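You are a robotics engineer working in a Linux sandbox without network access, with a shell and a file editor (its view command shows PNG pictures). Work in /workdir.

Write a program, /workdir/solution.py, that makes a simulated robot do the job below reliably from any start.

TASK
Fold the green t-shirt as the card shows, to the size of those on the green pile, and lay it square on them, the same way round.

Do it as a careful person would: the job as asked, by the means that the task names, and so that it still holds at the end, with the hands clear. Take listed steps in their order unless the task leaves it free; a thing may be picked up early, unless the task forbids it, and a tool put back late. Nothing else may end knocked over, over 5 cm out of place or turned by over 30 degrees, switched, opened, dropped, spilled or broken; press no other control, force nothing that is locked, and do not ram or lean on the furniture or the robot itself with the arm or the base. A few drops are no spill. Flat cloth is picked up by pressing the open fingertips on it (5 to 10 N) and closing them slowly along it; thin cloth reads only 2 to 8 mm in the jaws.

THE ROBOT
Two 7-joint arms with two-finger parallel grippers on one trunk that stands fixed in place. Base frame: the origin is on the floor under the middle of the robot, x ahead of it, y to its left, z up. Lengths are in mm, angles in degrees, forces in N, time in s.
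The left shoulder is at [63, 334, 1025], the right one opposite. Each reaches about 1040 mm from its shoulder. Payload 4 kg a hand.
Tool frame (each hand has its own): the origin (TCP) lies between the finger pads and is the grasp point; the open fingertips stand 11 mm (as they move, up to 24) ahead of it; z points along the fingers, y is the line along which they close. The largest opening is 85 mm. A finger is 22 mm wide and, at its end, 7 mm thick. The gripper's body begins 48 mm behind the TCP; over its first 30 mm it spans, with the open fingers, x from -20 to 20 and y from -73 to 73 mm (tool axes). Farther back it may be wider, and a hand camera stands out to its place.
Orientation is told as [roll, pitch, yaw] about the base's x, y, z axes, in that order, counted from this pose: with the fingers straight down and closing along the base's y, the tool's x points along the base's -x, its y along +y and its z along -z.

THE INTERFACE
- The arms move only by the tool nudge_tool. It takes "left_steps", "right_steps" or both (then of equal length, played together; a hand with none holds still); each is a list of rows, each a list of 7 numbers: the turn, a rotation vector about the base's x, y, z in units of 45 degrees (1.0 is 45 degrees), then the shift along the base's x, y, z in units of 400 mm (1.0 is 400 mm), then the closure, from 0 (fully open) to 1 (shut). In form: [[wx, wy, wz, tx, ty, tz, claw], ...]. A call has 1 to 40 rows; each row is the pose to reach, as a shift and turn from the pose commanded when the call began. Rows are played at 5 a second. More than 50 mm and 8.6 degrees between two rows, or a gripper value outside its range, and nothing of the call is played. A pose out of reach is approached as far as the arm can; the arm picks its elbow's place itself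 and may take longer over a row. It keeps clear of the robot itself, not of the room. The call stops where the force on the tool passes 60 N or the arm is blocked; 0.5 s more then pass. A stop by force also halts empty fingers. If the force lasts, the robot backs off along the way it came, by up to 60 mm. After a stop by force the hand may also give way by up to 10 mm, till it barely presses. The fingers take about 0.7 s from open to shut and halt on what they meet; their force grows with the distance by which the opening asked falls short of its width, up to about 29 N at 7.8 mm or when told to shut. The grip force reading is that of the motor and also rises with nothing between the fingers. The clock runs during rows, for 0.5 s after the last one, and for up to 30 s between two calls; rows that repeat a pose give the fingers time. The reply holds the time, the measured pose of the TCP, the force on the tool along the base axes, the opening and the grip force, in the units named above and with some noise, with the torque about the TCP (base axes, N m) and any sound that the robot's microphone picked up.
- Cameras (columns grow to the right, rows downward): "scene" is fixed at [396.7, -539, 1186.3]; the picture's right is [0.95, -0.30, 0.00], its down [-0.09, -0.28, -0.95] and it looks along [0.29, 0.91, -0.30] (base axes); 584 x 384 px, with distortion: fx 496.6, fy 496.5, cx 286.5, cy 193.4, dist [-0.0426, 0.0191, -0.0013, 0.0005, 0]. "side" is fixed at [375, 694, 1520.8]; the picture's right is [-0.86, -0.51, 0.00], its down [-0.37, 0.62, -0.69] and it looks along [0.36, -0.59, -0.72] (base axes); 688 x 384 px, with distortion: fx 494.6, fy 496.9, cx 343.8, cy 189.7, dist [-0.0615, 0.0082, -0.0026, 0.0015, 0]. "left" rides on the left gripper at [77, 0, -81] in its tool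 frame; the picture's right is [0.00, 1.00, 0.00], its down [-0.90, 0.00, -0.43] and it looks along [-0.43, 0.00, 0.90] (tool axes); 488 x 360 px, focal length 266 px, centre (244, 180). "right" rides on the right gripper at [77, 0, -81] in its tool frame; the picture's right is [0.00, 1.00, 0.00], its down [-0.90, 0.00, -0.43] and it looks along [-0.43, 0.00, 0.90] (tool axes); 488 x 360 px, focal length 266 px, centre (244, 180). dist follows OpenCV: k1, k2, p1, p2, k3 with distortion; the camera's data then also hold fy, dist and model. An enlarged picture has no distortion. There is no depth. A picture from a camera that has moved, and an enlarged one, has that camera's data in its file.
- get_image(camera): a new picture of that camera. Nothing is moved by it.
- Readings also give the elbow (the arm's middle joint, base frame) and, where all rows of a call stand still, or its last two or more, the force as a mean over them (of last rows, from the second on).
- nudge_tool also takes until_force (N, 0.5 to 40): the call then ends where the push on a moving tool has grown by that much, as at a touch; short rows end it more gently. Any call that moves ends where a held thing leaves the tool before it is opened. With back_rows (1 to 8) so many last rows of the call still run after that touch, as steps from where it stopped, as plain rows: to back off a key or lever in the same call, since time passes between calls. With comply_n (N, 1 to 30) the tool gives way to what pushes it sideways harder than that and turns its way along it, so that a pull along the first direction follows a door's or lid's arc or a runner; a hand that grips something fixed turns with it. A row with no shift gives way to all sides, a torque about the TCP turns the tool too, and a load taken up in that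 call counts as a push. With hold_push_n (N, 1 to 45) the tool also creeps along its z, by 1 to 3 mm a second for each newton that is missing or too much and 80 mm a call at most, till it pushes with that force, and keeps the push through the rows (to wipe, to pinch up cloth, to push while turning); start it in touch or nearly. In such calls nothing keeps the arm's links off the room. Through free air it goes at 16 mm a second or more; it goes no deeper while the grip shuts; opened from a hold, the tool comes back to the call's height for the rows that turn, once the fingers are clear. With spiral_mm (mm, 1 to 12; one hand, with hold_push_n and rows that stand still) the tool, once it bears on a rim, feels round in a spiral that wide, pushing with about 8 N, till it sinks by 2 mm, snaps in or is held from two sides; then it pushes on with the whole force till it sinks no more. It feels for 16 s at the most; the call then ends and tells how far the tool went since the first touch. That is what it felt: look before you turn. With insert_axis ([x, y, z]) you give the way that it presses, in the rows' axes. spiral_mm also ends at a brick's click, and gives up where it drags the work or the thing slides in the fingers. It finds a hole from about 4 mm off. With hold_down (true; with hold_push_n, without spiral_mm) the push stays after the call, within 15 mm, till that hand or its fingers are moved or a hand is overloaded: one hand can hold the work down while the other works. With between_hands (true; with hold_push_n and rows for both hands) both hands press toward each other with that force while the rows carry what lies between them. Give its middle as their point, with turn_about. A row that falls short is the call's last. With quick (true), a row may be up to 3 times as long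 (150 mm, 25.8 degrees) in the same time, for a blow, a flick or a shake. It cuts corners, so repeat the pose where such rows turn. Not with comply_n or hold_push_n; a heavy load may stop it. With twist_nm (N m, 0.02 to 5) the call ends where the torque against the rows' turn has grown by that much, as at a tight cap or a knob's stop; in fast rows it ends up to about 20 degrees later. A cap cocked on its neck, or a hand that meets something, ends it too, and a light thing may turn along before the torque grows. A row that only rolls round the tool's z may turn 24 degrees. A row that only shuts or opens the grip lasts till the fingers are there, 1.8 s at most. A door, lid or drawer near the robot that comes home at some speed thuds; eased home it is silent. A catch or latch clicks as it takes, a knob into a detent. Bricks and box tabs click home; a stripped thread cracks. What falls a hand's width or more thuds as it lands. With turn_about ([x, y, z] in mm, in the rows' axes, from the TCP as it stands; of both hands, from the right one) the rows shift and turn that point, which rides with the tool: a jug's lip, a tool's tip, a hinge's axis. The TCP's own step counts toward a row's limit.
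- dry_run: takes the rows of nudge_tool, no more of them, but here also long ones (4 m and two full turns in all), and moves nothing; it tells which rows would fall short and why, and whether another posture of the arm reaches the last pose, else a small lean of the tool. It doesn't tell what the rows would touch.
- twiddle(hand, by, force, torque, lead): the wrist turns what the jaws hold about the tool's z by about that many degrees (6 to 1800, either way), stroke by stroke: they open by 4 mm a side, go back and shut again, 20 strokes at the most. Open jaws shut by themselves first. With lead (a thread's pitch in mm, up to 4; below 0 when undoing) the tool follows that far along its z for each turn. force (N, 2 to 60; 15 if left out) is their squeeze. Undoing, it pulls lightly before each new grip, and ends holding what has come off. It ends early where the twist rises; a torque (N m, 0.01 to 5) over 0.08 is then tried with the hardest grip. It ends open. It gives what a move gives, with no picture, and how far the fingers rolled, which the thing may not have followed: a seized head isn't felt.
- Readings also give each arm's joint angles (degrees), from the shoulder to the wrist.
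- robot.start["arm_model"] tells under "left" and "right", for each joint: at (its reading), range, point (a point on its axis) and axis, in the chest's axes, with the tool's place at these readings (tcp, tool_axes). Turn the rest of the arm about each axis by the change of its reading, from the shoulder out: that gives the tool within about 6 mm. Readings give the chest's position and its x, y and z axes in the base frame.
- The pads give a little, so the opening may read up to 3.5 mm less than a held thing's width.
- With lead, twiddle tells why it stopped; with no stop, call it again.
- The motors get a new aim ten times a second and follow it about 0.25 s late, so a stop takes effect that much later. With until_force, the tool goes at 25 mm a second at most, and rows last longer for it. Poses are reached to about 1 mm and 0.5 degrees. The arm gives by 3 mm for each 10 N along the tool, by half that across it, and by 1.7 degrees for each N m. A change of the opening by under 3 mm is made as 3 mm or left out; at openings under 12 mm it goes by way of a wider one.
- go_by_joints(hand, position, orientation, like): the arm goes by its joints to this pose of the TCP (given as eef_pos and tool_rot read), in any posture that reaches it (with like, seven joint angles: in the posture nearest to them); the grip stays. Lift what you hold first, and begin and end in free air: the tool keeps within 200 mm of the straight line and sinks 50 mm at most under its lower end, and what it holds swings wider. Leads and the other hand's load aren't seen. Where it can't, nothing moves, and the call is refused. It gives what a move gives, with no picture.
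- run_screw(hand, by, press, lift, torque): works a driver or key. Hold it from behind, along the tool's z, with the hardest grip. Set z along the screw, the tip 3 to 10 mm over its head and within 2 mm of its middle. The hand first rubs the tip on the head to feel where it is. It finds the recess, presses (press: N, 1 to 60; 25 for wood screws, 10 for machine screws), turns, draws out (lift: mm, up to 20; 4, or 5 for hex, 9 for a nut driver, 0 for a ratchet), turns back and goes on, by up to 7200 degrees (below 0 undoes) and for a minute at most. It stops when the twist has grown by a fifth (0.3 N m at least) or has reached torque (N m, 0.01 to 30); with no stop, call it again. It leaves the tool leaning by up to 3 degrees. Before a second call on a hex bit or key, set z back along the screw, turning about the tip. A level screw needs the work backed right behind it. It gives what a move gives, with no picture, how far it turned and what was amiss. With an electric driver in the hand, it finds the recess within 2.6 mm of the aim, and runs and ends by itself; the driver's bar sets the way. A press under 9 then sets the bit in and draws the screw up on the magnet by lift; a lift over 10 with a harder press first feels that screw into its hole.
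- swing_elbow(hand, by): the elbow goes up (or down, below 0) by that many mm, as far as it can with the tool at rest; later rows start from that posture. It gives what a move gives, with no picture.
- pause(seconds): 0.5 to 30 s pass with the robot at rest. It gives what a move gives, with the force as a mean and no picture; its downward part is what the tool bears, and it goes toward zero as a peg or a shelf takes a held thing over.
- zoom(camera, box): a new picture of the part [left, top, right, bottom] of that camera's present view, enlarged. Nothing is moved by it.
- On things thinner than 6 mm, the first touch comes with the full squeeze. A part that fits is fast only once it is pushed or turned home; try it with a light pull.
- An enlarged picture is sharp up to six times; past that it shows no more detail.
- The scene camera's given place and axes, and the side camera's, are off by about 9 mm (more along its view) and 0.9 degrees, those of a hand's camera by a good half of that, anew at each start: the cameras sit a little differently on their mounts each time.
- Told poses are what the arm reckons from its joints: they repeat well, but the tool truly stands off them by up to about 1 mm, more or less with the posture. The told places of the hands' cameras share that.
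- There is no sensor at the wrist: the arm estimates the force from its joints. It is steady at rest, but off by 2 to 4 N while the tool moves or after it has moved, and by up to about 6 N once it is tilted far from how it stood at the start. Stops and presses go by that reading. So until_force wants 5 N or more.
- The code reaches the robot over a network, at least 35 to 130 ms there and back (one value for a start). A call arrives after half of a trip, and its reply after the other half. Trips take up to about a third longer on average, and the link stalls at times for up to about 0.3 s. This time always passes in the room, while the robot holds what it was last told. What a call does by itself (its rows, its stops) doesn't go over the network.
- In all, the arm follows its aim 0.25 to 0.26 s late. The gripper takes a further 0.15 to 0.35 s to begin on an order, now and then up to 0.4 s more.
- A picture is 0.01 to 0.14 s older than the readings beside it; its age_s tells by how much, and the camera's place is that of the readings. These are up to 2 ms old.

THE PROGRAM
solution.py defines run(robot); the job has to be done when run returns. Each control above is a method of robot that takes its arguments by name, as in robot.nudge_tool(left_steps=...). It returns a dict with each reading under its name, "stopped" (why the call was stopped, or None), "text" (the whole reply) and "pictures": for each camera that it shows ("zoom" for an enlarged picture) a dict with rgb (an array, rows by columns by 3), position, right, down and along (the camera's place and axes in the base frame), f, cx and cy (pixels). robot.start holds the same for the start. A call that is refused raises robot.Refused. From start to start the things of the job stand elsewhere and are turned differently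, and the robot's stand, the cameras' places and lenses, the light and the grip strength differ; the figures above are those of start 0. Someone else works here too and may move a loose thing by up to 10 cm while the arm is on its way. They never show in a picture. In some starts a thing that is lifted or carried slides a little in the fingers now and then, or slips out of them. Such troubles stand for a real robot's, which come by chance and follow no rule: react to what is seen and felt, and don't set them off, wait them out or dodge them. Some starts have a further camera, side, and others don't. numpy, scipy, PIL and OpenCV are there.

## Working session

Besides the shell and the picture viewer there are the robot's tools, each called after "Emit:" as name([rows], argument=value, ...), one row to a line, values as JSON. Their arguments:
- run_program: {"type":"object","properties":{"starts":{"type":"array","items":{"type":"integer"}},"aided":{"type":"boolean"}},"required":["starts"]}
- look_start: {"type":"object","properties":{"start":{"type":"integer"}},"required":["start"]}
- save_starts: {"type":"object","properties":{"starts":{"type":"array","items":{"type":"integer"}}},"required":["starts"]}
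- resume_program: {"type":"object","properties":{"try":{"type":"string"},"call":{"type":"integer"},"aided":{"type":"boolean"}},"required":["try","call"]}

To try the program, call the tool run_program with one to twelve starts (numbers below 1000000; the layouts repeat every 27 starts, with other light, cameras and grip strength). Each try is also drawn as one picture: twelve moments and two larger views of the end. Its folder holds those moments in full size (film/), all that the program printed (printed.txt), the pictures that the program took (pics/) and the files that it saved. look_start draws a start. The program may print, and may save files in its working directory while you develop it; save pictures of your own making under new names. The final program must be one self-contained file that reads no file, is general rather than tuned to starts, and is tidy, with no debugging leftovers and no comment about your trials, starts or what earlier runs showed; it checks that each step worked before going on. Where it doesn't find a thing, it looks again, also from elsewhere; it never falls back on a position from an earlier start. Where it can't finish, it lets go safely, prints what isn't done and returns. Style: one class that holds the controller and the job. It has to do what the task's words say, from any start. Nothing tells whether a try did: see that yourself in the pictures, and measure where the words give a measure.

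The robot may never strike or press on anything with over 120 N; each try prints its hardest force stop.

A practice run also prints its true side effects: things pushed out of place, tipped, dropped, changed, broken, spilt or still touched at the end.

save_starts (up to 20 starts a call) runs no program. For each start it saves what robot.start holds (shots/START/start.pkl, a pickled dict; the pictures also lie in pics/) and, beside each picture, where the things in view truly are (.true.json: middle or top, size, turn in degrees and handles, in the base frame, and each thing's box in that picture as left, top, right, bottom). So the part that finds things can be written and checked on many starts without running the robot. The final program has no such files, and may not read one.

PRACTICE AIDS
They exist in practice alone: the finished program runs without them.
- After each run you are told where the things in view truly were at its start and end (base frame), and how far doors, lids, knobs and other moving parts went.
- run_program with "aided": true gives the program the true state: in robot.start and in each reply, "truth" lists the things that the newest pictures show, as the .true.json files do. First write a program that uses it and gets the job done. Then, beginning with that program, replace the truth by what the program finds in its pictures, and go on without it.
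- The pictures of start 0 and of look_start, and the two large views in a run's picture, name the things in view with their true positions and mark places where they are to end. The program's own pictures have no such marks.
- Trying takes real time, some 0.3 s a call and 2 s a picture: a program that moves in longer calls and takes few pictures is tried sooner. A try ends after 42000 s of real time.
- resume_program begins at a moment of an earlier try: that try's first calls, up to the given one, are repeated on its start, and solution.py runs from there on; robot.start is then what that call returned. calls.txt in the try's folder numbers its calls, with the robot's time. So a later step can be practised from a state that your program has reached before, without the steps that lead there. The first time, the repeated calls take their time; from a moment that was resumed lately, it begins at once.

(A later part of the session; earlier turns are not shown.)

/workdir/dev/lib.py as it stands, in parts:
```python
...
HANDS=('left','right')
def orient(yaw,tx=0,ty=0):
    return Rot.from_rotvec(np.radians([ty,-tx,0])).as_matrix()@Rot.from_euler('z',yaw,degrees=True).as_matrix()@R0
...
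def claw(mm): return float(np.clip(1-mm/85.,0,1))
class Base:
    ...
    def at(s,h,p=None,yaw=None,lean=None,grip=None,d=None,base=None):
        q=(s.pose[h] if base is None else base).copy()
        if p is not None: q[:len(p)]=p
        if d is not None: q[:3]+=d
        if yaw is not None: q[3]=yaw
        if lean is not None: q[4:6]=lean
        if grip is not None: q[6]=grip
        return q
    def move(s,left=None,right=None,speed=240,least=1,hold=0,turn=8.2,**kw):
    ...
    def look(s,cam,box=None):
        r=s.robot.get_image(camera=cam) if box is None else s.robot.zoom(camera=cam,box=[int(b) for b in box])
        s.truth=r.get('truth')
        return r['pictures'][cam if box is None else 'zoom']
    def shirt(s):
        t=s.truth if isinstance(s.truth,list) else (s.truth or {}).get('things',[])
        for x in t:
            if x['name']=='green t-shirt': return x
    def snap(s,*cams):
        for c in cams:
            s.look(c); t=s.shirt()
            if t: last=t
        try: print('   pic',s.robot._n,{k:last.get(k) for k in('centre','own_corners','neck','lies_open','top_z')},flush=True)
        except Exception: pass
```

View /workdir/dev/s.jpg

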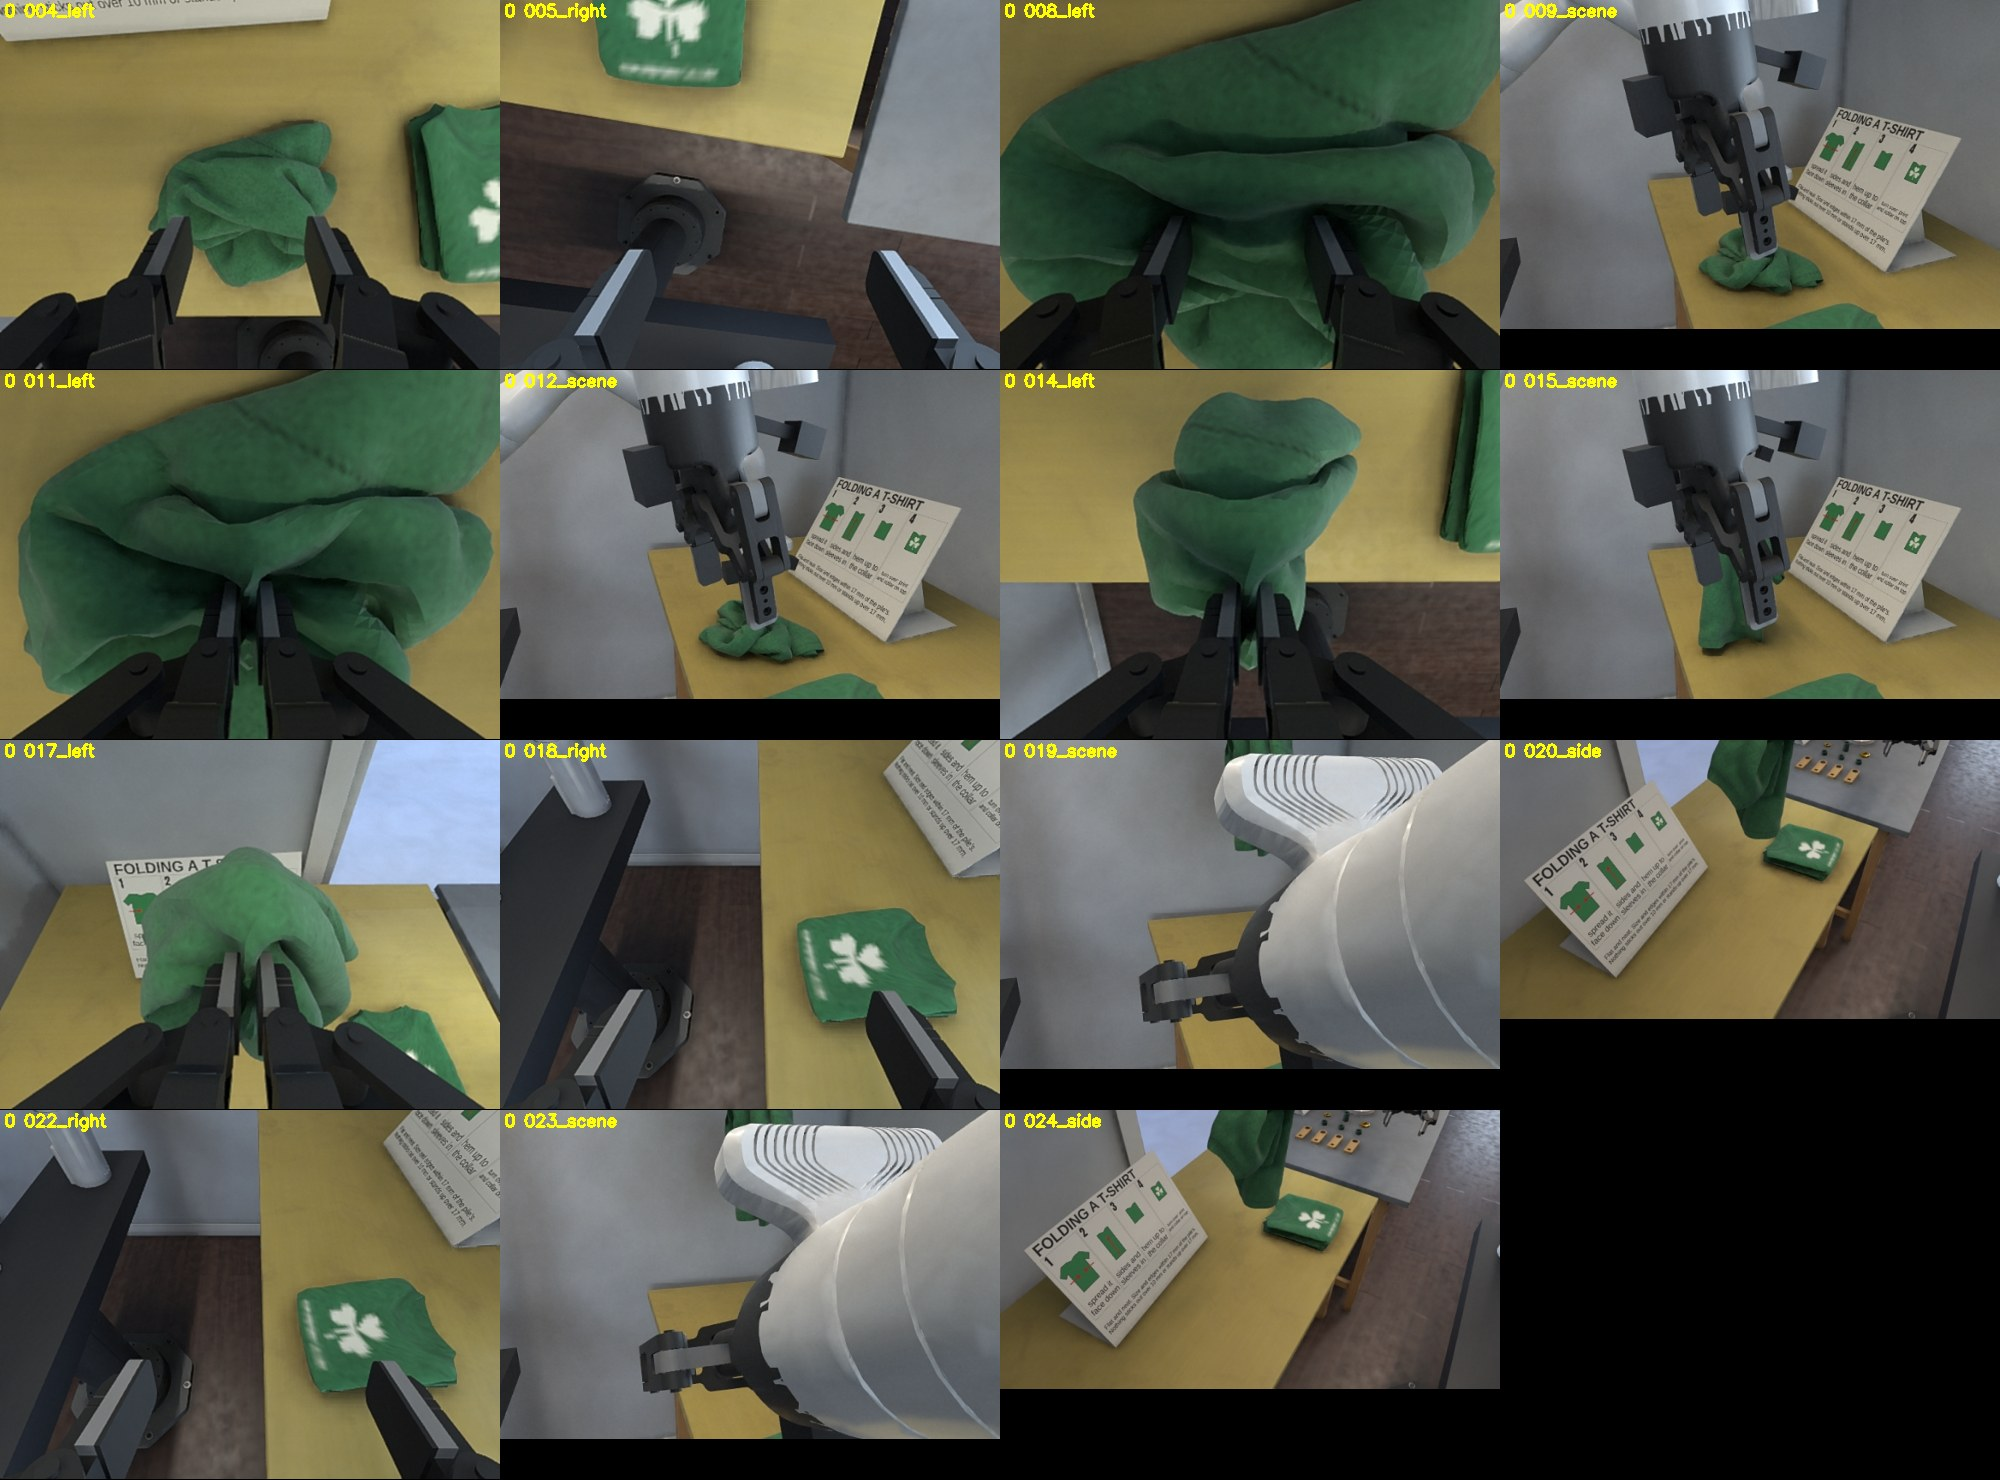

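```bash
cd /workdir/dev; cat >> lib.py <<'E'

TABLE=738.
SH={'left':np.array([63,334,1025.]),'right':np.array([63,-334,1025.])}
def unit(a): a=np.radians(a); return np.array([np.cos(a),np.sin(a)])
def ang(v): return float(np.degrees(np.arctan2(v[1],v[0])))
def wrap(a): return (a+180)%360-180
def tipof(w): return 24-(57-np.sqrt(57**2-(w/2-6)**2))
def wrist(h,p,head,lean):
    return np.linalg.norm(np.array(p[:3])-310*orient(head-180,*(lean*unit(head)))[:,2]-SH[h])
def need(h,p,head,least=0,reach=705):
    for l in range(int(least),91):
        if wrist(h,p,head,l)<=reach: return l
    return 99
def P(p,head,lean,w): return np.array([*p,head-180,*(lean*unit(head)),claw(w)],float)
def radial(h,p): return ang(np.array(p[:2])-SH[h][:2])
def heading(h,p,n):
    r=radial(h,p); return r+(n-r+90)%180-90
class Exp(Base):
    def pinch(s,goals,w=40,push=7,rows=5,high=70):
        # goals: hand -> (xy, heading)
        up={};dn={}
        for h,(xy,hd) in goals.items():
            l=need(h,[*xy,TABLE+24+high],hd); n=unit(hd)
            print('  pinch',h,np.round(xy),round(hd),l)
            t=tipof(w); c=np.array([*(np.array(xy)-n*(t*np.sin(np.radians(l))-(11*np.cos(np.radians(l)) if l>4 else 0))),TABLE+t*np.cos(np.radians(l))+11*np.sin(np.radians(l))])
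            up[h]=P(c+[0,0,high],hd,l,w); dn[h]=P(c+[0,0,12],hd,l,w)
        s.move(**{h:[s.at(h,[*up[h][:2],max(up[h][2]+60,min(s.pose[h][2],950))],base=up[h]),up[h],dn[h]] for h in goals})
        for h in goals: s.move(**{h:s.at(h,d=[0,0,-18])},until_force=6,least=4)
        s.snap(*goals)
        s.move(**{h:s.at(h,grip=1) for h in goals},least=rows,hold=1,hold_push_n=push)
        s.snap(*goals)
    def release(s,hs,w=30):
        s.move(**{h:s.at(h,grip=claw(w)) for h in hs})
        s.move(**{h:s.at(h,d=[0,0,100]) for h in hs})
    def survey(s):
        s.move(left=P([610,440,1220],0,28,85),right=P([480,-80,1150],45,35,85))
        s.snap('left','right')
        s.look('left',[0,60,244,240]);s.look('left',[200,60,444,240])
E
cat > ../solution.py <<'E'
import sys; sys.path.insert(0,'/workdir/dev')
from lib import *
def run(robot):
    k=int(os.getcwd().split('start')[-1])%27
    s=Exp(robot)
    s.move(left=P([560,330,1050],0,10,85),right=P([480,-150,1050],10,10,85))
    G=[((650,180),0),((618,280),-70),((735,100),-45),((565,200),0)][k%4]
    w=[30,45,60][k//4%3]
    s.pinch({'left':G},w=50,high=100)
    def hang_lay(first):
        s.move(left=[s.at('left',d=[0,0,100]),P([620,170,1360],-15,45,0)])
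        s.move(right=P([430,-100,1050],55,95,85))
        s.snap('right','left')
        t=s.shirt(); C=np.array(t['own_corners']); i=int(np.argmin(C[:,2])); L=1360-C[i,2]
        print('hang',i,L)
        way=[P([620,170,TABLE+L+10],-15,45*L/600,0)]
        for u in (.25,.5,.75,1): way.append(P([630,150+L*u**.8+0*u,TABLE+35+(L-25)*(1-u)],-15+40*u,45*L/600*(1-u),0))
        s.move(left=way,right=[P([430,-100,1050],45,60,85)]*5)
        end=s.pose['left'][:2].copy()
        s.release(['left']); s.survey()
        t=s.shirt(); C=np.array(t['own_corners']); 
        i=int(np.argmin(C[:,1])); return C,np.array(t['centre']),i,end
    def goal(h,c,m):
        d=m[:2]-c[:2]; d/=np.linalg.norm(d); p=c[:2]+18*d
        n=ang(d)+(90 if k%2 else 0); hd=heading(h,p,n)
        if need(h,[*p,830],hd)>40: hd=radial(h,p)
        return p,hd
    C,m,i,end=hang_lay(1)
    s.pinch({'left':goal('left',C[i],m)},w=w)
    C,m,j,end=hang_lay(0)
    i=int(np.argmax(C[:,1]))
    s.pinch({'left':goal('left',C[i],m),'right':goal('right',C[j],m)},w=w)
    D=np.linalg.norm(s.pose['left'][:2]-s.pose['right'][:2]); print('D',D)
    s.move(left=[s.at('left',d=[0,0,80]),P([520,130+D+10,1130],-20,20,0)],right=[s.at('right',d=[0,0,80]),P([520,130,1130],60,20,0)],hold=2)
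    s.snap('left','right','scene','side')
    s.move(left=[P([460,140+D,1000],-20,10,0),P([560,140+D,850],-20,10,0),P([790,140+D,775],0,22,0)],right=[P([460,130,1000],60,20,0),P([560,130,850],50,20,0),P([790,130,775],40,35,0)])
    s.release(HANDS); s.survey()
E
```

```text
(no output)
```

Emit:
run_program(starts=[0,1,2,3,4,5,6,7,8,9,10,11], aided=true)

```text
start 0: the program ran to its end; ended at 89 s after 57 calls; force stops 0; side effects: none; picture: runs/006_start0/film.png
truly, at the start (base frame, mm): green t-shirt middle [652.0, 174.0, 766.0], its own corners (two of the hem, then the upper outer ends) [[670.0, 167.0, 741.0], [636.0, 225.0, 741.0], [614.0, 261.0, 745.0], [719.0, 101.0, 741.0]], the middle of its top edge [652.0, 289.0, 741.0], 24% lying open; folded green t-shirt middle [664.0, -128.0, 771.0], turned -84.0 degrees; folded green t-shirt middle [676.0, -120.0, 750.0], turned -87.0 degrees
truly, at the end (base frame, mm): green t-shirt middle [681.0, 358.0, 746.0], its own corners (two of the hem, then the upper outer ends) [[810.0, 586.0, 742.0], [622.0, 412.0, 742.0], [800.0, 110.0, 746.0], [477.0, 473.0, 742.0]], the middle of its top edge [574.0, 235.0, 742.0], 72% lying open; folded green t-shirt middle [664.0, -128.0, 771.0], turned -84.0 degrees; folded green t-shirt middle [676.0, -120.0, 750.0], turned -87.0 degrees
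 along as the tool got
#40 t=70.3 real=2306 r:[650.5, 206.7, 768.2] F[1.6, -1.1, 0.9] o29.7 g0.3 q[36, 73, -24, 36, 27, 54, -9] stopped in row 4 (right hand): the force on the tool changed by as much as was asked; the commanded pose now lies on the row's line, as far along as the tool got stopped in row 4 (right hand): the force on the tool changed by as much as was asked; the commanded pose now lies on the row's line, as far along as the tool got
   pic 42 {'centre': [604.0, 415.0, 750.0], 'own_corners': [[640.0, 681.0, 742.0], [626.0, 472.0, 741.0], [653.0, 184.0, 744.0], [605.0, 427.0, 741.0]], 'neck': [556.0, 277.0, 749.0], 'lies_open': 0.47, 'top_z': 773.0}
#43 t=73.7 real=2470 l:[636.6, 667.1, 767.6] F[-1.9, 0.9, 6.5] o2.4 g28.3 q[-21, 66, 26, 51, -26, 68, -40] r:[651.9, 209.7, 768.5] F[-0.3, -1.4, 8.0] o2.4 g28.8 q[36, 74, -24, 36, 27, 54, -9] 
   pic 45 {'centre': [608.0, 414.0, 750.0], 'own_corners': [[641.0, 684.0, 742.0], [627.0, 472.0, 742.0], [648.0, 198.0, 742.0], [605.0, 427.0, 741.0]], 'neck': [558.0, 277.0, 745.0], 'lies_open': 0.46, 'top_z': 774.0}
D 457.65582045899953
#46 t=78.0 real=2608 l:[518.8, 596.3, 1123.5] F[-0.4, 0.0, -1.3] o2.1 g28.9 q[-40, 22, 1, 68, -18, 80, 62] r:[519.2, 128.7, 1122.5] F[1.0, 0.4, -2.4] o2.4 g28.7 q[28, 38, -36, 47, 19, 81, 6] 
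   pic 50 {'centre': [516.0, 359.0, 973.0], 'own_corners': [[541.0, 587.0, 1096.0], [559.0, 412.0, 901.0], [523.0, 121.0, 1087.0], [502.0, 464.0, 784.0]], 'neck': [495.0, 235.0, 878.0], 'lies_open': 0.2, 'top_z': 1114.0}
#51 t=82.4 real=2719 l:[788.5, 596.6, 769.3] F[-0.4, -0.2, 0.5] o2.1 g28.9 q[-21, 66, 7, 50, -20, 45, 35] r:[789.7, 127.9, 768.4] F[2.2, -1.9, 2.9] o2.1 g28.5 q[23, 75, -25, 41, 26, 33, 0] 
#52 t=84.5 real=2762 l:[788.9, 596.2, 769.1] F[-0.3, 0.9, -1.0] o30.0 g0.1 q[-21, 66, 7, 50, -20, 45, 35] r:[789.2, 128.3, 768.1] F[2.1, -1.6, 4.0] o30.0 g0.0 q[23, 75, -25, 41, 26, 33, 0] 
#53 t=85.9 real=2785 l:[789.1, 596.1, 870.0] F[-0.1, 0.5, -0.5] o30.0 g0.0 q[-21, 60, 8, 44, -19, 57, 31] r:[789.5, 128.9, 867.2] F[1.4, -1.0, 0.9] o30.0 g0.1 q[23, 68, -26, 38, 24, 43, 2] 
#54 t=88.7 real=2794 l:[608.4, 438.0, 1214.5] F[-1.2, 0.5, -0.4] o85.2 g0.1 q[-8, 15, 11, 65, -11, 74, 18] r:[478.4, -81.9, 1141.7] F[1.7, -1.6, -2.4] o85.2 g0.1 q[-33, 5, -60, 96, -9, 48, 23] 
   pic 56 {'centre': [681.0, 358.0, 746.0], 'own_corners': [[810.0, 586.0, 742.0], [622.0, 412.0, 742.0], [800.0, 110.0, 746.0], [477.0, 473.0, 742.0]], 'neck': [574.0, 235.0, 742.0], 'lies_open': 0.72, 'top_z': 767.0}

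start 1: the program ran to its end; ended at 89 s after 57 calls; force stops 0; side effects: none; picture: runs/006_start1/film.png
truly, at the start (base frame, mm): green t-shirt middle [652.0, 174.0, 766.0], its own corners (two of the hem, then the upper outer ends) [[670.0, 167.0, 741.0], [636.0, 225.0, 741.0], [614.0, 261.0, 745.0], [719.0, 101.0, 741.0]], the middle of its top edge [651.0, 289.0, 741.0], 24% lying open; folded green t-shirt middle [646.0, -72.0, 771.0], turned -84.0 degrees; folded green t-shirt middle [658.0, -63.0, 750.0], turned -86.0 degrees
truly, at the end (base frame, mm): green t-shirt middle [706.0, 352.0, 746.0], its own corners (two of the hem, then the upper outer ends) [[642.0, 405.0, 760.0], [802.0, 555.0, 748.0], [495.0, 468.0, 747.0], [796.0, 132.0, 745.0]], the middle of its top edge [588.0, 222.0, 742.0], 68% lying open; folded green t-shirt middle [646.0, -72.0, 771.0], turned -84.0 degrees; folded green t-shirt middle [658.0, -63.0, 750.0], turned -86.0 degrees
ine, as far along as the tool got
#40 t=63.2 real=1588 r:[759.0, 226.5, 768.6] F[-1.0, 4.0, 2.4] o30.4 g0.2 q[38, 76, -9, 39, 30, 28, -30] stopped in row 4 (right hand): the force on the tool changed by as much as was asked; the commanded pose now lies on the row's line, as far along as the tool got stopped in row 4 (right hand): the force on the tool changed by as much as was asked; the commanded pose now lies on the row's line, as far along as the tool got
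   pic 42 {'centre': [668.0, 398.0, 753.0], 'own_corners': [[602.0, 421.0, 741.0], [634.0, 623.0, 744.0], [652.0, 323.0, 779.0], [772.0, 219.0, 741.0]], 'neck': [592.0, 265.0, 759.0], 'lies_open': 0.39, 'top_z': 779.0}
#43 t=75.8 real=2223 l:[636.5, 603.8, 769.8] F[0.4, 0.4, 7.4] o2.6 g40.5 q[-24, 60, 3, 60, -3, 60, 18] r:[765.7, 231.8, 768.6] F[-2.0, 3.8, 9.5] o7.3 g5.0 q[38, 78, -10, 35, 29, 29, -28] 
   pic 45 {'centre': [670.0, 400.0, 752.0], 'own_corners': [[602.0, 423.0, 741.0], [635.0, 617.0, 744.0], [656.0, 325.0, 777.0], [777.0, 232.0, 741.0]], 'neck': [598.0, 265.0, 759.0], 'lies_open': 0.39, 'top_z': 777.0}
D 393.797714569295
#46 t=79.1 real=2365 l:[518.9, 534.0, 1126.1] F[0.6, 0.9, 0.1] o2.6 g40.1 q[-41, 17, -10, 75, -13, 76, 54] r:[519.1, 127.7, 1120.6] F[-0.8, 2.9, -0.8] o2.6 g37.5 q[30, 37, -30, 47, 16, 80, 8] 
   pic 50 {'centre': [520.0, 353.0, 1002.0], 'own_corners': [[465.0, 410.0, 959.0], [536.0, 542.0, 1098.0], [524.0, 484.0, 805.0], [528.0, 126.0, 1077.0]], 'neck': [514.0, 233.0, 872.0], 'lies_open': 0.23, 'top_z': 1135.0}
#51 t=82.5 real=2512 l:[790.0, 534.1, 772.5] F[0.3, 1.5, 2.3] o2.6 g39.7 q[-19, 63, -1, 56, -10, 40, 25] r:[790.2, 129.0, 771.0] F[-3.2, 2.1, 5.2] o2.6 g37.2 q[24, 74, -21, 41, 22, 33, 1] 
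#52 t=84.6 real=2594 l:[788.8, 534.0, 771.9] F[0.1, 2.0, 1.8] o29.7 g0.0 q[-19, 63, -1, 57, -10, 40, 25] r:[790.2, 129.3, 771.4] F[0.0, 2.9, 0.1] o30.0 g0.0 q[24, 74, -21, 41, 22, 33, 1] 
#53 t=85.7 real=2626 l:[789.2, 534.0, 870.6] F[1.2, 1.6, 0.5] o29.7 g0.0 q[-18, 56, 0, 52, -9, 51, 23] r:[788.7, 127.3, 864.9] F[-0.3, 2.2, -0.4] o30.0 g0.0 q[24, 68, -22, 37, 20, 44, 3] 
#54 t=89.1 real=2640 l:[610.5, 440.8, 1215.1] F[1.0, 1.9, 0.2] o84.8 g0.1 q[-16, 15, -1, 64, -7, 74, 16] r:[479.8, -81.7, 1140.3] F[-0.8, 2.5, 1.5] o85.1 g0.1 q[-17, 4, -42, 96, -12, 49, 25] 
   pic 56 {'centre': [706.0, 352.0, 746.0], 'own_corners': [[642.0, 405.0, 760.0], [802.0, 555.0, 748.0], [495.0, 468.0, 747.0], [796.0, 132.0, 745.0]], 'neck': [588.0, 222.0, 742.0], 'lies_open': 0.68, 'top_z': 769.0}

start 2: the program ran to its end; ended at 94 s after 57 calls; force stops 0; side effects: none; picture: runs/006_start2/film.png
truly, at the start (base frame, mm): green t-shirt middle [652.0, 174.0, 766.0], its own corners (two of the hem, then the upper outer ends) [[670.0, 167.0, 741.0], [636.0, 225.0, 741.0], [614.0, 261.0, 745.0], [719.0, 101.0, 741.0]], the middle of its top edge [652.0, 289.0, 741.0], 24% lying open; folded green t-shirt middle [689.0, -126.0, 771.0], turned -75.0 degrees; folded green t-shirt middle [698.0, -113.0, 750.0], turned -77.0 degrees
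truly, at the end (base frame, mm): green t-shirt middle [700.0, 355.0, 748.0], its own corners (two of the hem, then the upper outer ends) [[609.0, 402.0, 742.0], [831.0, 574.0, 742.0], [591.0, 449.0, 741.0], [803.0, 112.0, 761.0]], the middle of its top edge [593.0, 227.0, 742.0], 61% lying open; folded green t-shirt middle [689.0, -126.0, 771.0], turned -75.0 degrees; folded green t-shirt middle [698.0, -113.0, 750.0], turned -77.0 degrees
, as far along as the tool got
#40 t=72.1 real=1719 r:[640.2, 197.3, 767.9] F[1.9, -0.7, 1.1] o30.0 g1.3 q[21, 80, -46, 35, 17, 58, 64] stopped in row 4 (right hand): the force on the tool changed by as much as was asked; the commanded pose now lies on the row's line, as far along as the tool got stopped in row 4 (right hand): the force on the tool changed by as much as was asked; the commanded pose now lies on the row's line, as far along as the tool got
   pic 42 {'centre': [615.0, 406.0, 754.0], 'own_corners': [[714.0, 435.0, 742.0], [632.0, 669.0, 747.0], [619.0, 400.0, 741.0], [642.0, 180.0, 750.0]], 'neck': [590.0, 293.0, 742.0], 'lies_open': 0.47, 'top_z': 786.0}
#43 t=80.1 real=2108 l:[632.5, 652.4, 767.5] F[-0.9, 0.3, 6.7] o3.1 g7.6 q[-19, 64, 26, 54, -25, 66, -44] r:[640.2, 200.6, 768.1] F[1.3, -1.9, 5.9] o3.1 g9.5 q[21, 80, -46, 34, 17, 58, 63] 
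   pic 45 {'centre': [616.0, 407.0, 755.0], 'own_corners': [[714.0, 435.0, 742.0], [634.0, 668.0, 750.0], [619.0, 400.0, 741.0], [643.0, 185.0, 754.0]], 'neck': [591.0, 294.0, 742.0], 'lies_open': 0.45, 'top_z': 787.0}
D 451.8656105525181
#46 t=84.5 real=2279 l:[518.9, 590.8, 1124.5] F[-0.3, 0.3, 0.2] o2.7 g6.2 q[-40, 21, 0, 69, -17, 80, 61] r:[518.0, 129.6, 1123.4] F[1.8, 0.0, -1.8] o3.1 g9.5 q[29, 37, -32, 47, 17, 80, 8] 
   pic 50 {'centre': [527.0, 351.0, 978.0], 'own_corners': [[562.0, 404.0, 898.0], [538.0, 584.0, 1112.0], [535.0, 464.0, 783.0], [506.0, 113.0, 1107.0]], 'neck': [525.0, 223.0, 877.0], 'lies_open': 0.17, 'top_z': 1117.0}
#51 t=88.2 real=2430 l:[789.0, 591.1, 768.8] F[-1.5, -0.6, -0.3] o2.7 g6.5 q[-21, 66, 6, 50, -20, 45, 34] r:[789.6, 129.6, 770.1] F[0.8, -0.8, 2.5] o3.1 g9.6 q[23, 74, -23, 41, 23, 33, 2] 
#52 t=89.4 real=2479 l:[789.0, 590.7, 769.9] F[-1.8, -0.5, -0.3] o30.0 g0.0 q[-21, 66, 6, 50, -20, 45, 34] r:[788.7, 129.3, 768.7] F[0.2, -1.2, 1.4] o30.0 g0.0 q[23, 74, -23, 41, 23, 33, 2] 
#53 t=90.6 real=2517 l:[789.1, 591.0, 868.9] F[0.2, 0.3, -1.2] o30.0 g0.2 q[-20, 60, 8, 46, -18, 56, 31] r:[787.9, 130.0, 867.7] F[1.2, -1.2, 0.0] o30.0 g0.1 q[24, 68, -24, 38, 21, 43, 3] 
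#54 t=94.0 real=2530 l:[609.2, 439.3, 1214.2] F[-0.6, 0.1, 0.6] o85.0 g0.1 q[-10, 15, 8, 64, -11, 74, 18] r:[478.6, -80.0, 1143.1] F[0.1, -1.1, 0.3] o85.0 g0.0 q[-23, 4, -48, 96, -12, 49, 26] 
   pic 56 {'centre': [700.0, 355.0, 748.0], 'own_corners': [[609.0, 402.0, 742.0], [831.0, 574.0, 742.0], [591.0, 449.0, 741.0], [803.0, 112.0, 761.0]], 'neck': [593.0, 227.0, 742.0], 'lies_open': 0.61, 'top_z': 771.0}

start 3: the program ran to its end; ended at 43 s after 56 calls; force stops 0; side effects: none; picture: runs/006_start3/film.png
truly, at the start (base frame, mm): green t-shirt middle [652.0, 174.0, 766.0], its own corners (two of the hem, then the upper outer ends) [[670.0, 167.0, 741.0], [636.0, 225.0, 741.0], [614.0, 261.0, 745.0], [719.0, 101.0, 741.0]], the middle of its top edge [652.0, 289.0, 741.0], 24% lying open; folded green t-shirt middle [647.0, -111.0, 771.0], turned -96.0 degrees; folded green t-shirt middle [657.0, -114.0, 750.0], turned -99.0 degrees
truly, at the end (base frame, mm): green t-shirt middle [652.0, 174.0, 766.0], its own corners (two of the hem, then the upper outer ends) [[670.0, 167.0, 741.0], [636.0, 225.0, 741.0], [614.0, 261.0, 745.0], [719.0, 101.0, 741.0]], the middle of its top edge [652.0, 289.0, 741.0], 24% lying open; folded green t-shirt middle [647.0, -111.0, 771.0], turned -96.0 degrees; folded green t-shirt middle [657.0, -114.0, 750.0], turned -99.0 degrees
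op_z': 813.0}
#42 t=37.4 real=168 l:[464.2, 326.5, 1065.7] F[-2.0, 0.3, -0.2] o0.0 g30.6 q[-42, 61, -121, 92, 62, 113, 175] r:[477.9, -71.2, 1026.1] F[-0.9, 3.6, 0.2] o0.0 g31.5 q[-10, 18, -20, 138, -124, 47, 169] 
   pic 44 {'centre': [652.0, 174.0, 766.0], 'own_corners': [[670.0, 167.0, 741.0], [636.0, 225.0, 741.0], [614.0, 261.0, 745.0], [719.0, 101.0, 741.0]], 'neck': [652.0, 289.0, 741.0], 'lies_open': 0.24, 'top_z': 813.0}
D 397.9358993606885
#45 t=38.3 real=175 l:[462.7, 325.2, 1098.7] F[-1.0, 0.1, -0.1] o0.0 g31.0 q[-40, 59, -123, 87, 61, 117, 176] r:[478.3, -72.0, 1066.5] F[-1.7, 4.0, 0.8] o0.0 g31.3 q[-13, 10, -22, 135, -115, 44, 155]  left hand out of reach, approached as far as the arm can: row 1 (row 1: joint 6, 7 at its end (1 is at the shoulder); short by 7.0 mm and 0.0 degrees)
   pic 49 {'centre': [652.0, 174.0, 766.0], 'own_corners': [[670.0, 167.0, 741.0], [636.0, 225.0, 741.0], [614.0, 261.0, 745.0], [719.0, 101.0, 741.0]], 'neck': [652.0, 289.0, 741.0], 'lies_open': 0.24, 'top_z': 813.0}
#50 t=39.4 real=185 l:[462.7, 325.5, 1098.5] F[-0.5, 0.3, -0.1] o0.0 g30.7 q[-40, 59, -123, 87, 61, 117, 176] r:[477.2, -60.4, 1062.4] F[-0.4, 2.8, 1.6] o0.0 g30.9 q[-11, 10, -23, 133, -113, 39, 151]  left hand out of reach, approached as far as the arm can: row 1 (row 1: joint 6, 7 at its end (1 is at the shoulder); short by 13.0 mm and 8.0 degrees)
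#51 t=40.8 real=192 l:[462.7, 325.4, 1098.5] F[-0.8, 0.3, -0.1] o29.9 g0.0 q[-40, 59, -123, 87, 61, 117, 176] r:[477.3, -60.5, 1062.4] F[-0.2, 2.7, 1.4] o29.9 g0.0 q[-11, 10, -23, 133, -113, 39, 151] 
#52 t=41.7 real=195 l:[461.8, 325.1, 1101.5] F[-1.0, -0.4, 0.2] o29.9 g0.1 q[-40, 59, -123, 86, 61, 118, 176] r:[477.0, -61.1, 1096.0] F[0.5, 2.7, 0.1] o29.9 g0.1 q[-17, 5, -28, 129, -103, 38, 137]  left hand out of reach, approached as far as the arm can: row 1 (row 1: joint 6, 7 at its end (1 is at the shoulder); short by 30.0 mm and 0.0 degrees)
#53 t=43.0 real=199 l:[461.6, 325.0, 1101.6] F[-1.4, -0.9, 0.3] o33.8 g0.0 q[-40, 59, -124, 87, 61, 117, 175] r:[477.3, -61.7, 1099.7] F[-0.3, 2.5, 1.5] o33.8 g0.0 q[-17, 4, -28, 128, -98, 36, 130]  left hand out of reach, approached as far as the arm can: row 1 (row 1: joint 6, 7 at its end (1 is at the shoulder); short by 14.0 mm and 7.0 degrees)
   pic 55 {'centre': [652.0, 174.0, 766.0], 'own_corners': [[670.0, 167.0, 741.0], [636.0, 225.0, 741.0], [614.0, 261.0, 745.0], [719.0, 101.0, 741.0]], 'neck': [652.0, 289.0, 741.0], 'lies_open': 0.24, 'top_z': 813.0}

start 4: the program ran to its end; ended at 88 s after 57 calls; force stops 0; side effects: none; picture: runs/006_start4/film.png
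truly, at the start (base frame, mm): green t-shirt middle [652.0, 174.0, 766.0], its own corners (two of the hem, then the upper outer ends) [[670.0, 167.0, 741.0], [636.0, 225.0, 741.0], [614.0, 261.0, 745.0], [719.0, 101.0, 741.0]], the middle of its top edge [652.0, 289.0, 741.0], 24% lying open; folded green t-shirt middle [658.0, -120.0, 771.0], turned -95.0 degrees; folded green t-shirt middle [668.0, -122.0, 750.0], turned -98.0 degrees
truly, at the end (base frame, mm): green t-shirt middle [768.0, 268.0, 753.0], its own corners (two of the hem, then the upper outer ends) [[801.0, 507.0, 760.0], [659.0, 388.0, 742.0], [808.0, 93.0, 756.0], [619.0, 218.0, 750.0]], the middle of its top edge [764.0, 113.0, 767.0], 39% lying open; folded green t-shirt middle [658.0, -120.0, 771.0], turned -95.0 degrees; folded green t-shirt middle [668.0, -122.0, 750.0], turned -98.0 degrees
 as far along as the tool got
#40 t=63.0 real=2020 r:[585.8, 217.3, 771.0] F[-1.1, 0.9, 2.1] o44.8 g0.2 q[30, 78, -54, 35, 45, 67, 34] stopped in row 4 (right hand): the force on the tool changed by as much as was asked; the commanded pose now lies on the row's line, as far along as the tool got stopped in row 4 (right hand): the force on the tool changed by as much as was asked; the commanded pose now lies on the row's line, as far along as the tool got
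   pic 42 {'centre': [587.0, 350.0, 755.0], 'own_corners': [[639.0, 574.0, 754.0], [656.0, 499.0, 742.0], [597.0, 188.0, 761.0], [531.0, 287.0, 741.0]], 'neck': [574.0, 184.0, 742.0], 'lies_open': 0.31, 'top_z': 792.0}
#43 t=71.7 real=2573 l:[637.0, 553.6, 768.9] F[1.1, 0.9, 6.9] o4.3 g18.4 q[-10, 59, 24, 67, -23, 58, -40] r:[588.4, 218.5, 772.2] F[3.1, -0.3, 6.5] o5.9 g15.3 q[30, 78, -54, 35, 45, 66, 34] 
   pic 45 {'centre': [590.0, 350.0, 756.0], 'own_corners': [[642.0, 575.0, 746.0], [662.0, 493.0, 742.0], [594.0, 193.0, 766.0], [531.0, 287.0, 741.0]], 'neck': [572.0, 184.0, 743.0], 'lies_open': 0.28, 'top_z': 793.0}
D 338.6059213894524
#46 t=75.7 real=2724 l:[520.0, 477.4, 1125.0] F[1.5, 0.5, -0.2] o4.0 g18.1 q[-26, 12, 2, 81, -15, 73, 50] r:[516.6, 130.1, 1121.2] F[1.1, 2.9, -1.4] o5.2 g29.3 q[23, 43, -55, 46, 34, 84, 0] 
   pic 50 {'centre': [520.0, 273.0, 1061.0], 'own_corners': [[548.0, 468.0, 1111.0], [547.0, 411.0, 941.0], [512.0, 105.0, 1109.0], [478.0, 241.0, 937.0]], 'neck': [492.0, 107.0, 1081.0], 'lies_open': 0.22, 'top_z': 1124.0}
#51 t=79.4 real=2864 l:[791.6, 477.7, 772.3] F[0.6, 0.1, 3.8] o4.0 g18.0 q[-11, 61, 6, 62, -17, 37, 25] r:[787.9, 130.2, 773.7] F[-0.7, 2.3, 4.9] o5.2 g29.3 q[19, 77, -41, 41, 47, 37, -9] 
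#52 t=81.8 real=2967 l:[792.0, 477.6, 773.3] F[1.2, 1.0, 0.2] o30.1 g0.1 q[-11, 61, 7, 61, -17, 38, 25] r:[788.7, 130.0, 775.1] F[0.4, 1.7, -1.6] o30.1 g0.1 q[19, 77, -41, 41, 47, 37, -8] 
#53 t=83.8 real=3009 l:[789.9, 477.9, 869.6] F[1.4, 0.5, -0.2] o30.1 g0.0 q[-10, 54, 8, 58, -16, 48, 22] r:[787.5, 129.7, 866.2] F[1.2, 1.2, -1.4] o30.1 g0.0 q[19, 71, -43, 37, 43, 47, -5] 
#54 t=87.3 real=3029 l:[609.5, 439.3, 1214.5] F[0.5, 0.8, -0.1] o84.8 g0.1 q[-9, 15, 9, 64, -11, 74, 18] r:[477.5, -79.9, 1142.7] F[0.9, 1.3, -1.9] o85.1 g0.0 q[-47, 17, -88, 96, 14, 50, 4] 
   pic 56 {'centre': [768.0, 268.0, 753.0], 'own_corners': [[801.0, 507.0, 760.0], [659.0, 388.0, 742.0], [808.0, 93.0, 756.0], [619.0, 218.0, 750.0]], 'neck': [764.0, 113.0, 767.0], 'lies_open': 0.39, 'top_z': 784.0}

start 5: the program ran to its end; ended at 45 s after 56 calls; force stops 0; side effects: none; picture: runs/006_start5/film.png
truly, at the start (base frame, mm): green t-shirt middle [652.0, 174.0, 766.0], its own corners (two of the hem, then the upper outer ends) [[670.0, 167.0, 741.0], [636.0, 225.0, 741.0], [614.0, 261.0, 745.0], [719.0, 101.0, 741.0]], the middle of its top edge [652.0, 289.0, 741.0], 24% lying open; folded green t-shirt middle [734.0, -88.0, 771.0], turned -77.0 degrees; folded green t-shirt middle [744.0, -75.0, 750.0], turned -79.0 degrees
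truly, at the end (base frame, mm): green t-shirt middle [652.0, 174.0, 766.0], its own corners (two of the hem, then the upper outer ends) [[670.0, 167.0, 741.0], [636.0, 225.0, 741.0], [614.0, 261.0, 745.0], [719.0, 101.0, 741.0]], the middle of its top edge [652.0, 289.0, 741.0], 24% lying open
': 0.24, 'top_z': 813.0}
#42 t=38.6 real=166 l:[481.6, 304.3, 1049.9] F[-0.8, 0.2, 0.1] o0.0 g30.7 q[-37, 63, -119, 91, 65, 113, 174] r:[473.3, -78.0, 1031.0] F[-0.4, -1.5, 1.7] o0.0 g30.5 q[-49, 42, -78, 138, 14, -24, 41] 
   pic 44 {'centre': [652.0, 174.0, 766.0], 'own_corners': [[670.0, 167.0, 741.0], [636.0, 225.0, 741.0], [614.0, 261.0, 745.0], [719.0, 101.0, 741.0]], 'neck': [652.0, 289.0, 741.0], 'lies_open': 0.24, 'top_z': 813.0}
D 382.39008878369225
#45 t=39.9 real=175 l:[480.0, 303.0, 1089.5] F[-0.9, 0.6, -1.0] o0.0 g30.4 q[-36, 61, -122, 85, 64, 118, 175] r:[472.9, -77.5, 1110.5] F[-0.1, -1.5, 1.5] o0.0 g30.6 q[-62, 36, -96, 130, 11, -8, 35]  left hand out of reach, approached as far as the arm can: row 2 (row 2: joint 6, 7 at its end (1 is at the shoulder); short by 41.0 mm and 0.0 degrees)
   pic 49 {'centre': [652.0, 174.0, 766.0], 'own_corners': [[670.0, 167.0, 741.0], [636.0, 225.0, 741.0], [614.0, 261.0, 745.0], [719.0, 101.0, 741.0]], 'neck': [652.0, 289.0, 741.0], 'lies_open': 0.24, 'top_z': 813.0}
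#50 t=40.9 real=185 l:[480.1, 303.1, 1088.1] F[0.1, 0.7, -0.7] o0.0 g30.9 q[-36, 61, -122, 85, 64, 117, 176] r:[472.7, -66.3, 1104.7] F[-1.2, -1.8, 1.3] o0.0 g30.4 q[-60, 33, -95, 129, 9, -6, 33]  left hand out of reach, approached as far as the arm can: row 1 (row 1: joint 6, 7 at its end (1 is at the shoulder); short by 13.0 mm and 7.0 degrees)
#51 t=42.3 real=191 l:[479.8, 303.4, 1088.2] F[-0.5, 0.3, -0.9] o30.1 g0.1 q[-36, 61, -122, 86, 64, 117, 176] r:[472.6, -66.3, 1104.9] F[-1.2, -1.8, 1.3] o30.1 g0.1 q[-60, 33, -95, 129, 9, -6, 33] 
#52 t=43.1 real=195 l:[478.9, 302.9, 1094.0] F[-0.8, 1.4, -1.0] o30.1 g0.2 q[-35, 60, -122, 85, 64, 118, 176] r:[472.3, -66.2, 1138.0] F[-0.5, -1.8, 1.4] o30.1 g0.1 q[-65, 32, -102, 125, 8, 1, 32]  left hand out of reach, approached as far as the arm can: row 1 (row 1: joint 6, 7 at its end (1 is at the shoulder); short by 29.0 mm and 0.0 degrees)
#53 t=44.4 real=200 l:[478.4, 302.1, 1093.5] F[0.4, -0.4, -0.8] o34.1 g0.1 q[-36, 60, -122, 85, 64, 117, 175] r:[473.2, -67.0, 1139.0] F[-0.1, -1.6, 1.7] o34.1 g0.1 q[-66, 30, -102, 123, 7, 4, 31]  left hand out of reach, approached as far as the arm can: row 1 (row 1: joint 6, 7 at its end (1 is at the shoulder); short by 15.0 mm and 8.0 degrees)
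   pic 55 {'centre': [652.0, 174.0, 766.0], 'own_corners': [[670.0, 167.0, 741.0], [636.0, 225.0, 741.0], [614.0, 261.0, 745.0], [719.0, 101.0, 741.0]], 'neck': [652.0, 289.0, 741.0], 'lies_open': 0.24, 'top_z': 813.0}

start 6: the program ran to its end; ended at 94 s after 57 calls; force stops 0; side effects: none; picture: runs/006_start6/film.png
truly, at the start (base frame, mm): green t-shirt middle [652.0, 174.0, 766.0], its own corners (two of the hem, then the upper outer ends) [[670.0, 167.0, 741.0], [636.0, 225.0, 741.0], [614.0, 261.0, 745.0], [719.0, 101.0, 741.0]], the middle of its top edge [652.0, 289.0, 741.0], 24% lying open; folded green t-shirt middle [688.0, -105.0, 771.0], turned -81.0 degrees; folded green t-shirt middle [699.0, -94.0, 750.0], turned -84.0 degrees
truly, at the end (base frame, mm): green t-shirt middle [765.0, 208.0, 753.0], its own corners (two of the hem, then the upper outer ends) [[601.0, 279.0, 751.0], [825.0, 465.0, 744.0], [698.0, 185.0, 751.0], [770.0, 110.0, 754.0]], the middle of its top edge [766.0, 52.0, 742.0], 43% lying open; folded green t-shirt middle [688.0, -105.0, 771.0], turned -81.0 degrees; folded green t-shirt middle [699.0, -94.0, 750.0], turned -84.0 degrees
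=68.6 real=1566 r:[589.1, 320.0, 770.7] F[0.3, 1.7, 2.1] o45.2 g0.5 q[-129, -78, -136, 37, -82, 61, 77] stopped in row 4 (right hand): the force on the tool changed by as much as was asked; the commanded pose now lies on the row's line, as far along as the tool got stopped in row 4 (right hand): the force on the tool changed by as much as was asked; the commanded pose now lies on the row's line, as far along as the tool got
   pic 42 {'centre': [592.0, 399.0, 753.0], 'own_corners': [[654.0, 481.0, 741.0], [634.0, 655.0, 742.0], [608.0, 398.0, 741.0], [590.0, 306.0, 741.0]], 'neck': [660.0, 222.0, 743.0], 'lies_open': 0.37, 'top_z': 778.0}
#43 t=76.9 real=2100 l:[631.3, 637.4, 766.6] F[-2.3, 1.7, 6.8] o7.5 g2.8 q[-24, 61, 12, 58, -12, 61, -46] r:[589.8, 325.9, 771.8] F[-0.1, 0.1, 8.9] o8.8 g20.0 q[-130, -79, -136, 35, -82, 61, 76] 
   pic 45 {'centre': [594.0, 403.0, 753.0], 'own_corners': [[655.0, 481.0, 741.0], [637.0, 656.0, 748.0], [608.0, 401.0, 741.0], [590.0, 307.0, 741.0]], 'neck': [661.0, 237.0, 744.0], 'lies_open': 0.35, 'top_z': 780.0}
D 314.252287183403
#46 t=81.3 real=2367 l:[519.7, 453.5, 1126.9] F[-0.6, -2.1, -1.7] o3.2 g18.7 q[-36, 12, -16, 82, -10, 71, 43] r:[518.7, 129.2, 1120.6] F[0.8, 3.3, 0.3] o7.5 g18.0 q[-117, -44, -112, 47, -55, 92, 40] 
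   pic 50 {'centre': [519.0, 207.0, 1062.0], 'own_corners': [[572.0, 276.0, 896.0], [541.0, 446.0, 1116.0], [533.0, 176.0, 992.0], [509.0, 104.0, 1090.0]], 'neck': [536.0, 49.0, 1040.0], 'lies_open': 0.23, 'top_z': 1125.0}
#51 t=85.4 real=2602 l:[790.2, 453.7, 772.0] F[-1.4, -0.3, 2.2] o3.2 g18.4 q[-13, 60, -3, 63, -3, 35, 14] r:[789.3, 130.4, 774.7] F[-2.7, 1.9, 8.1] o7.5 g18.0 q[-137, -79, -122, 41, -81, 50, 42] 
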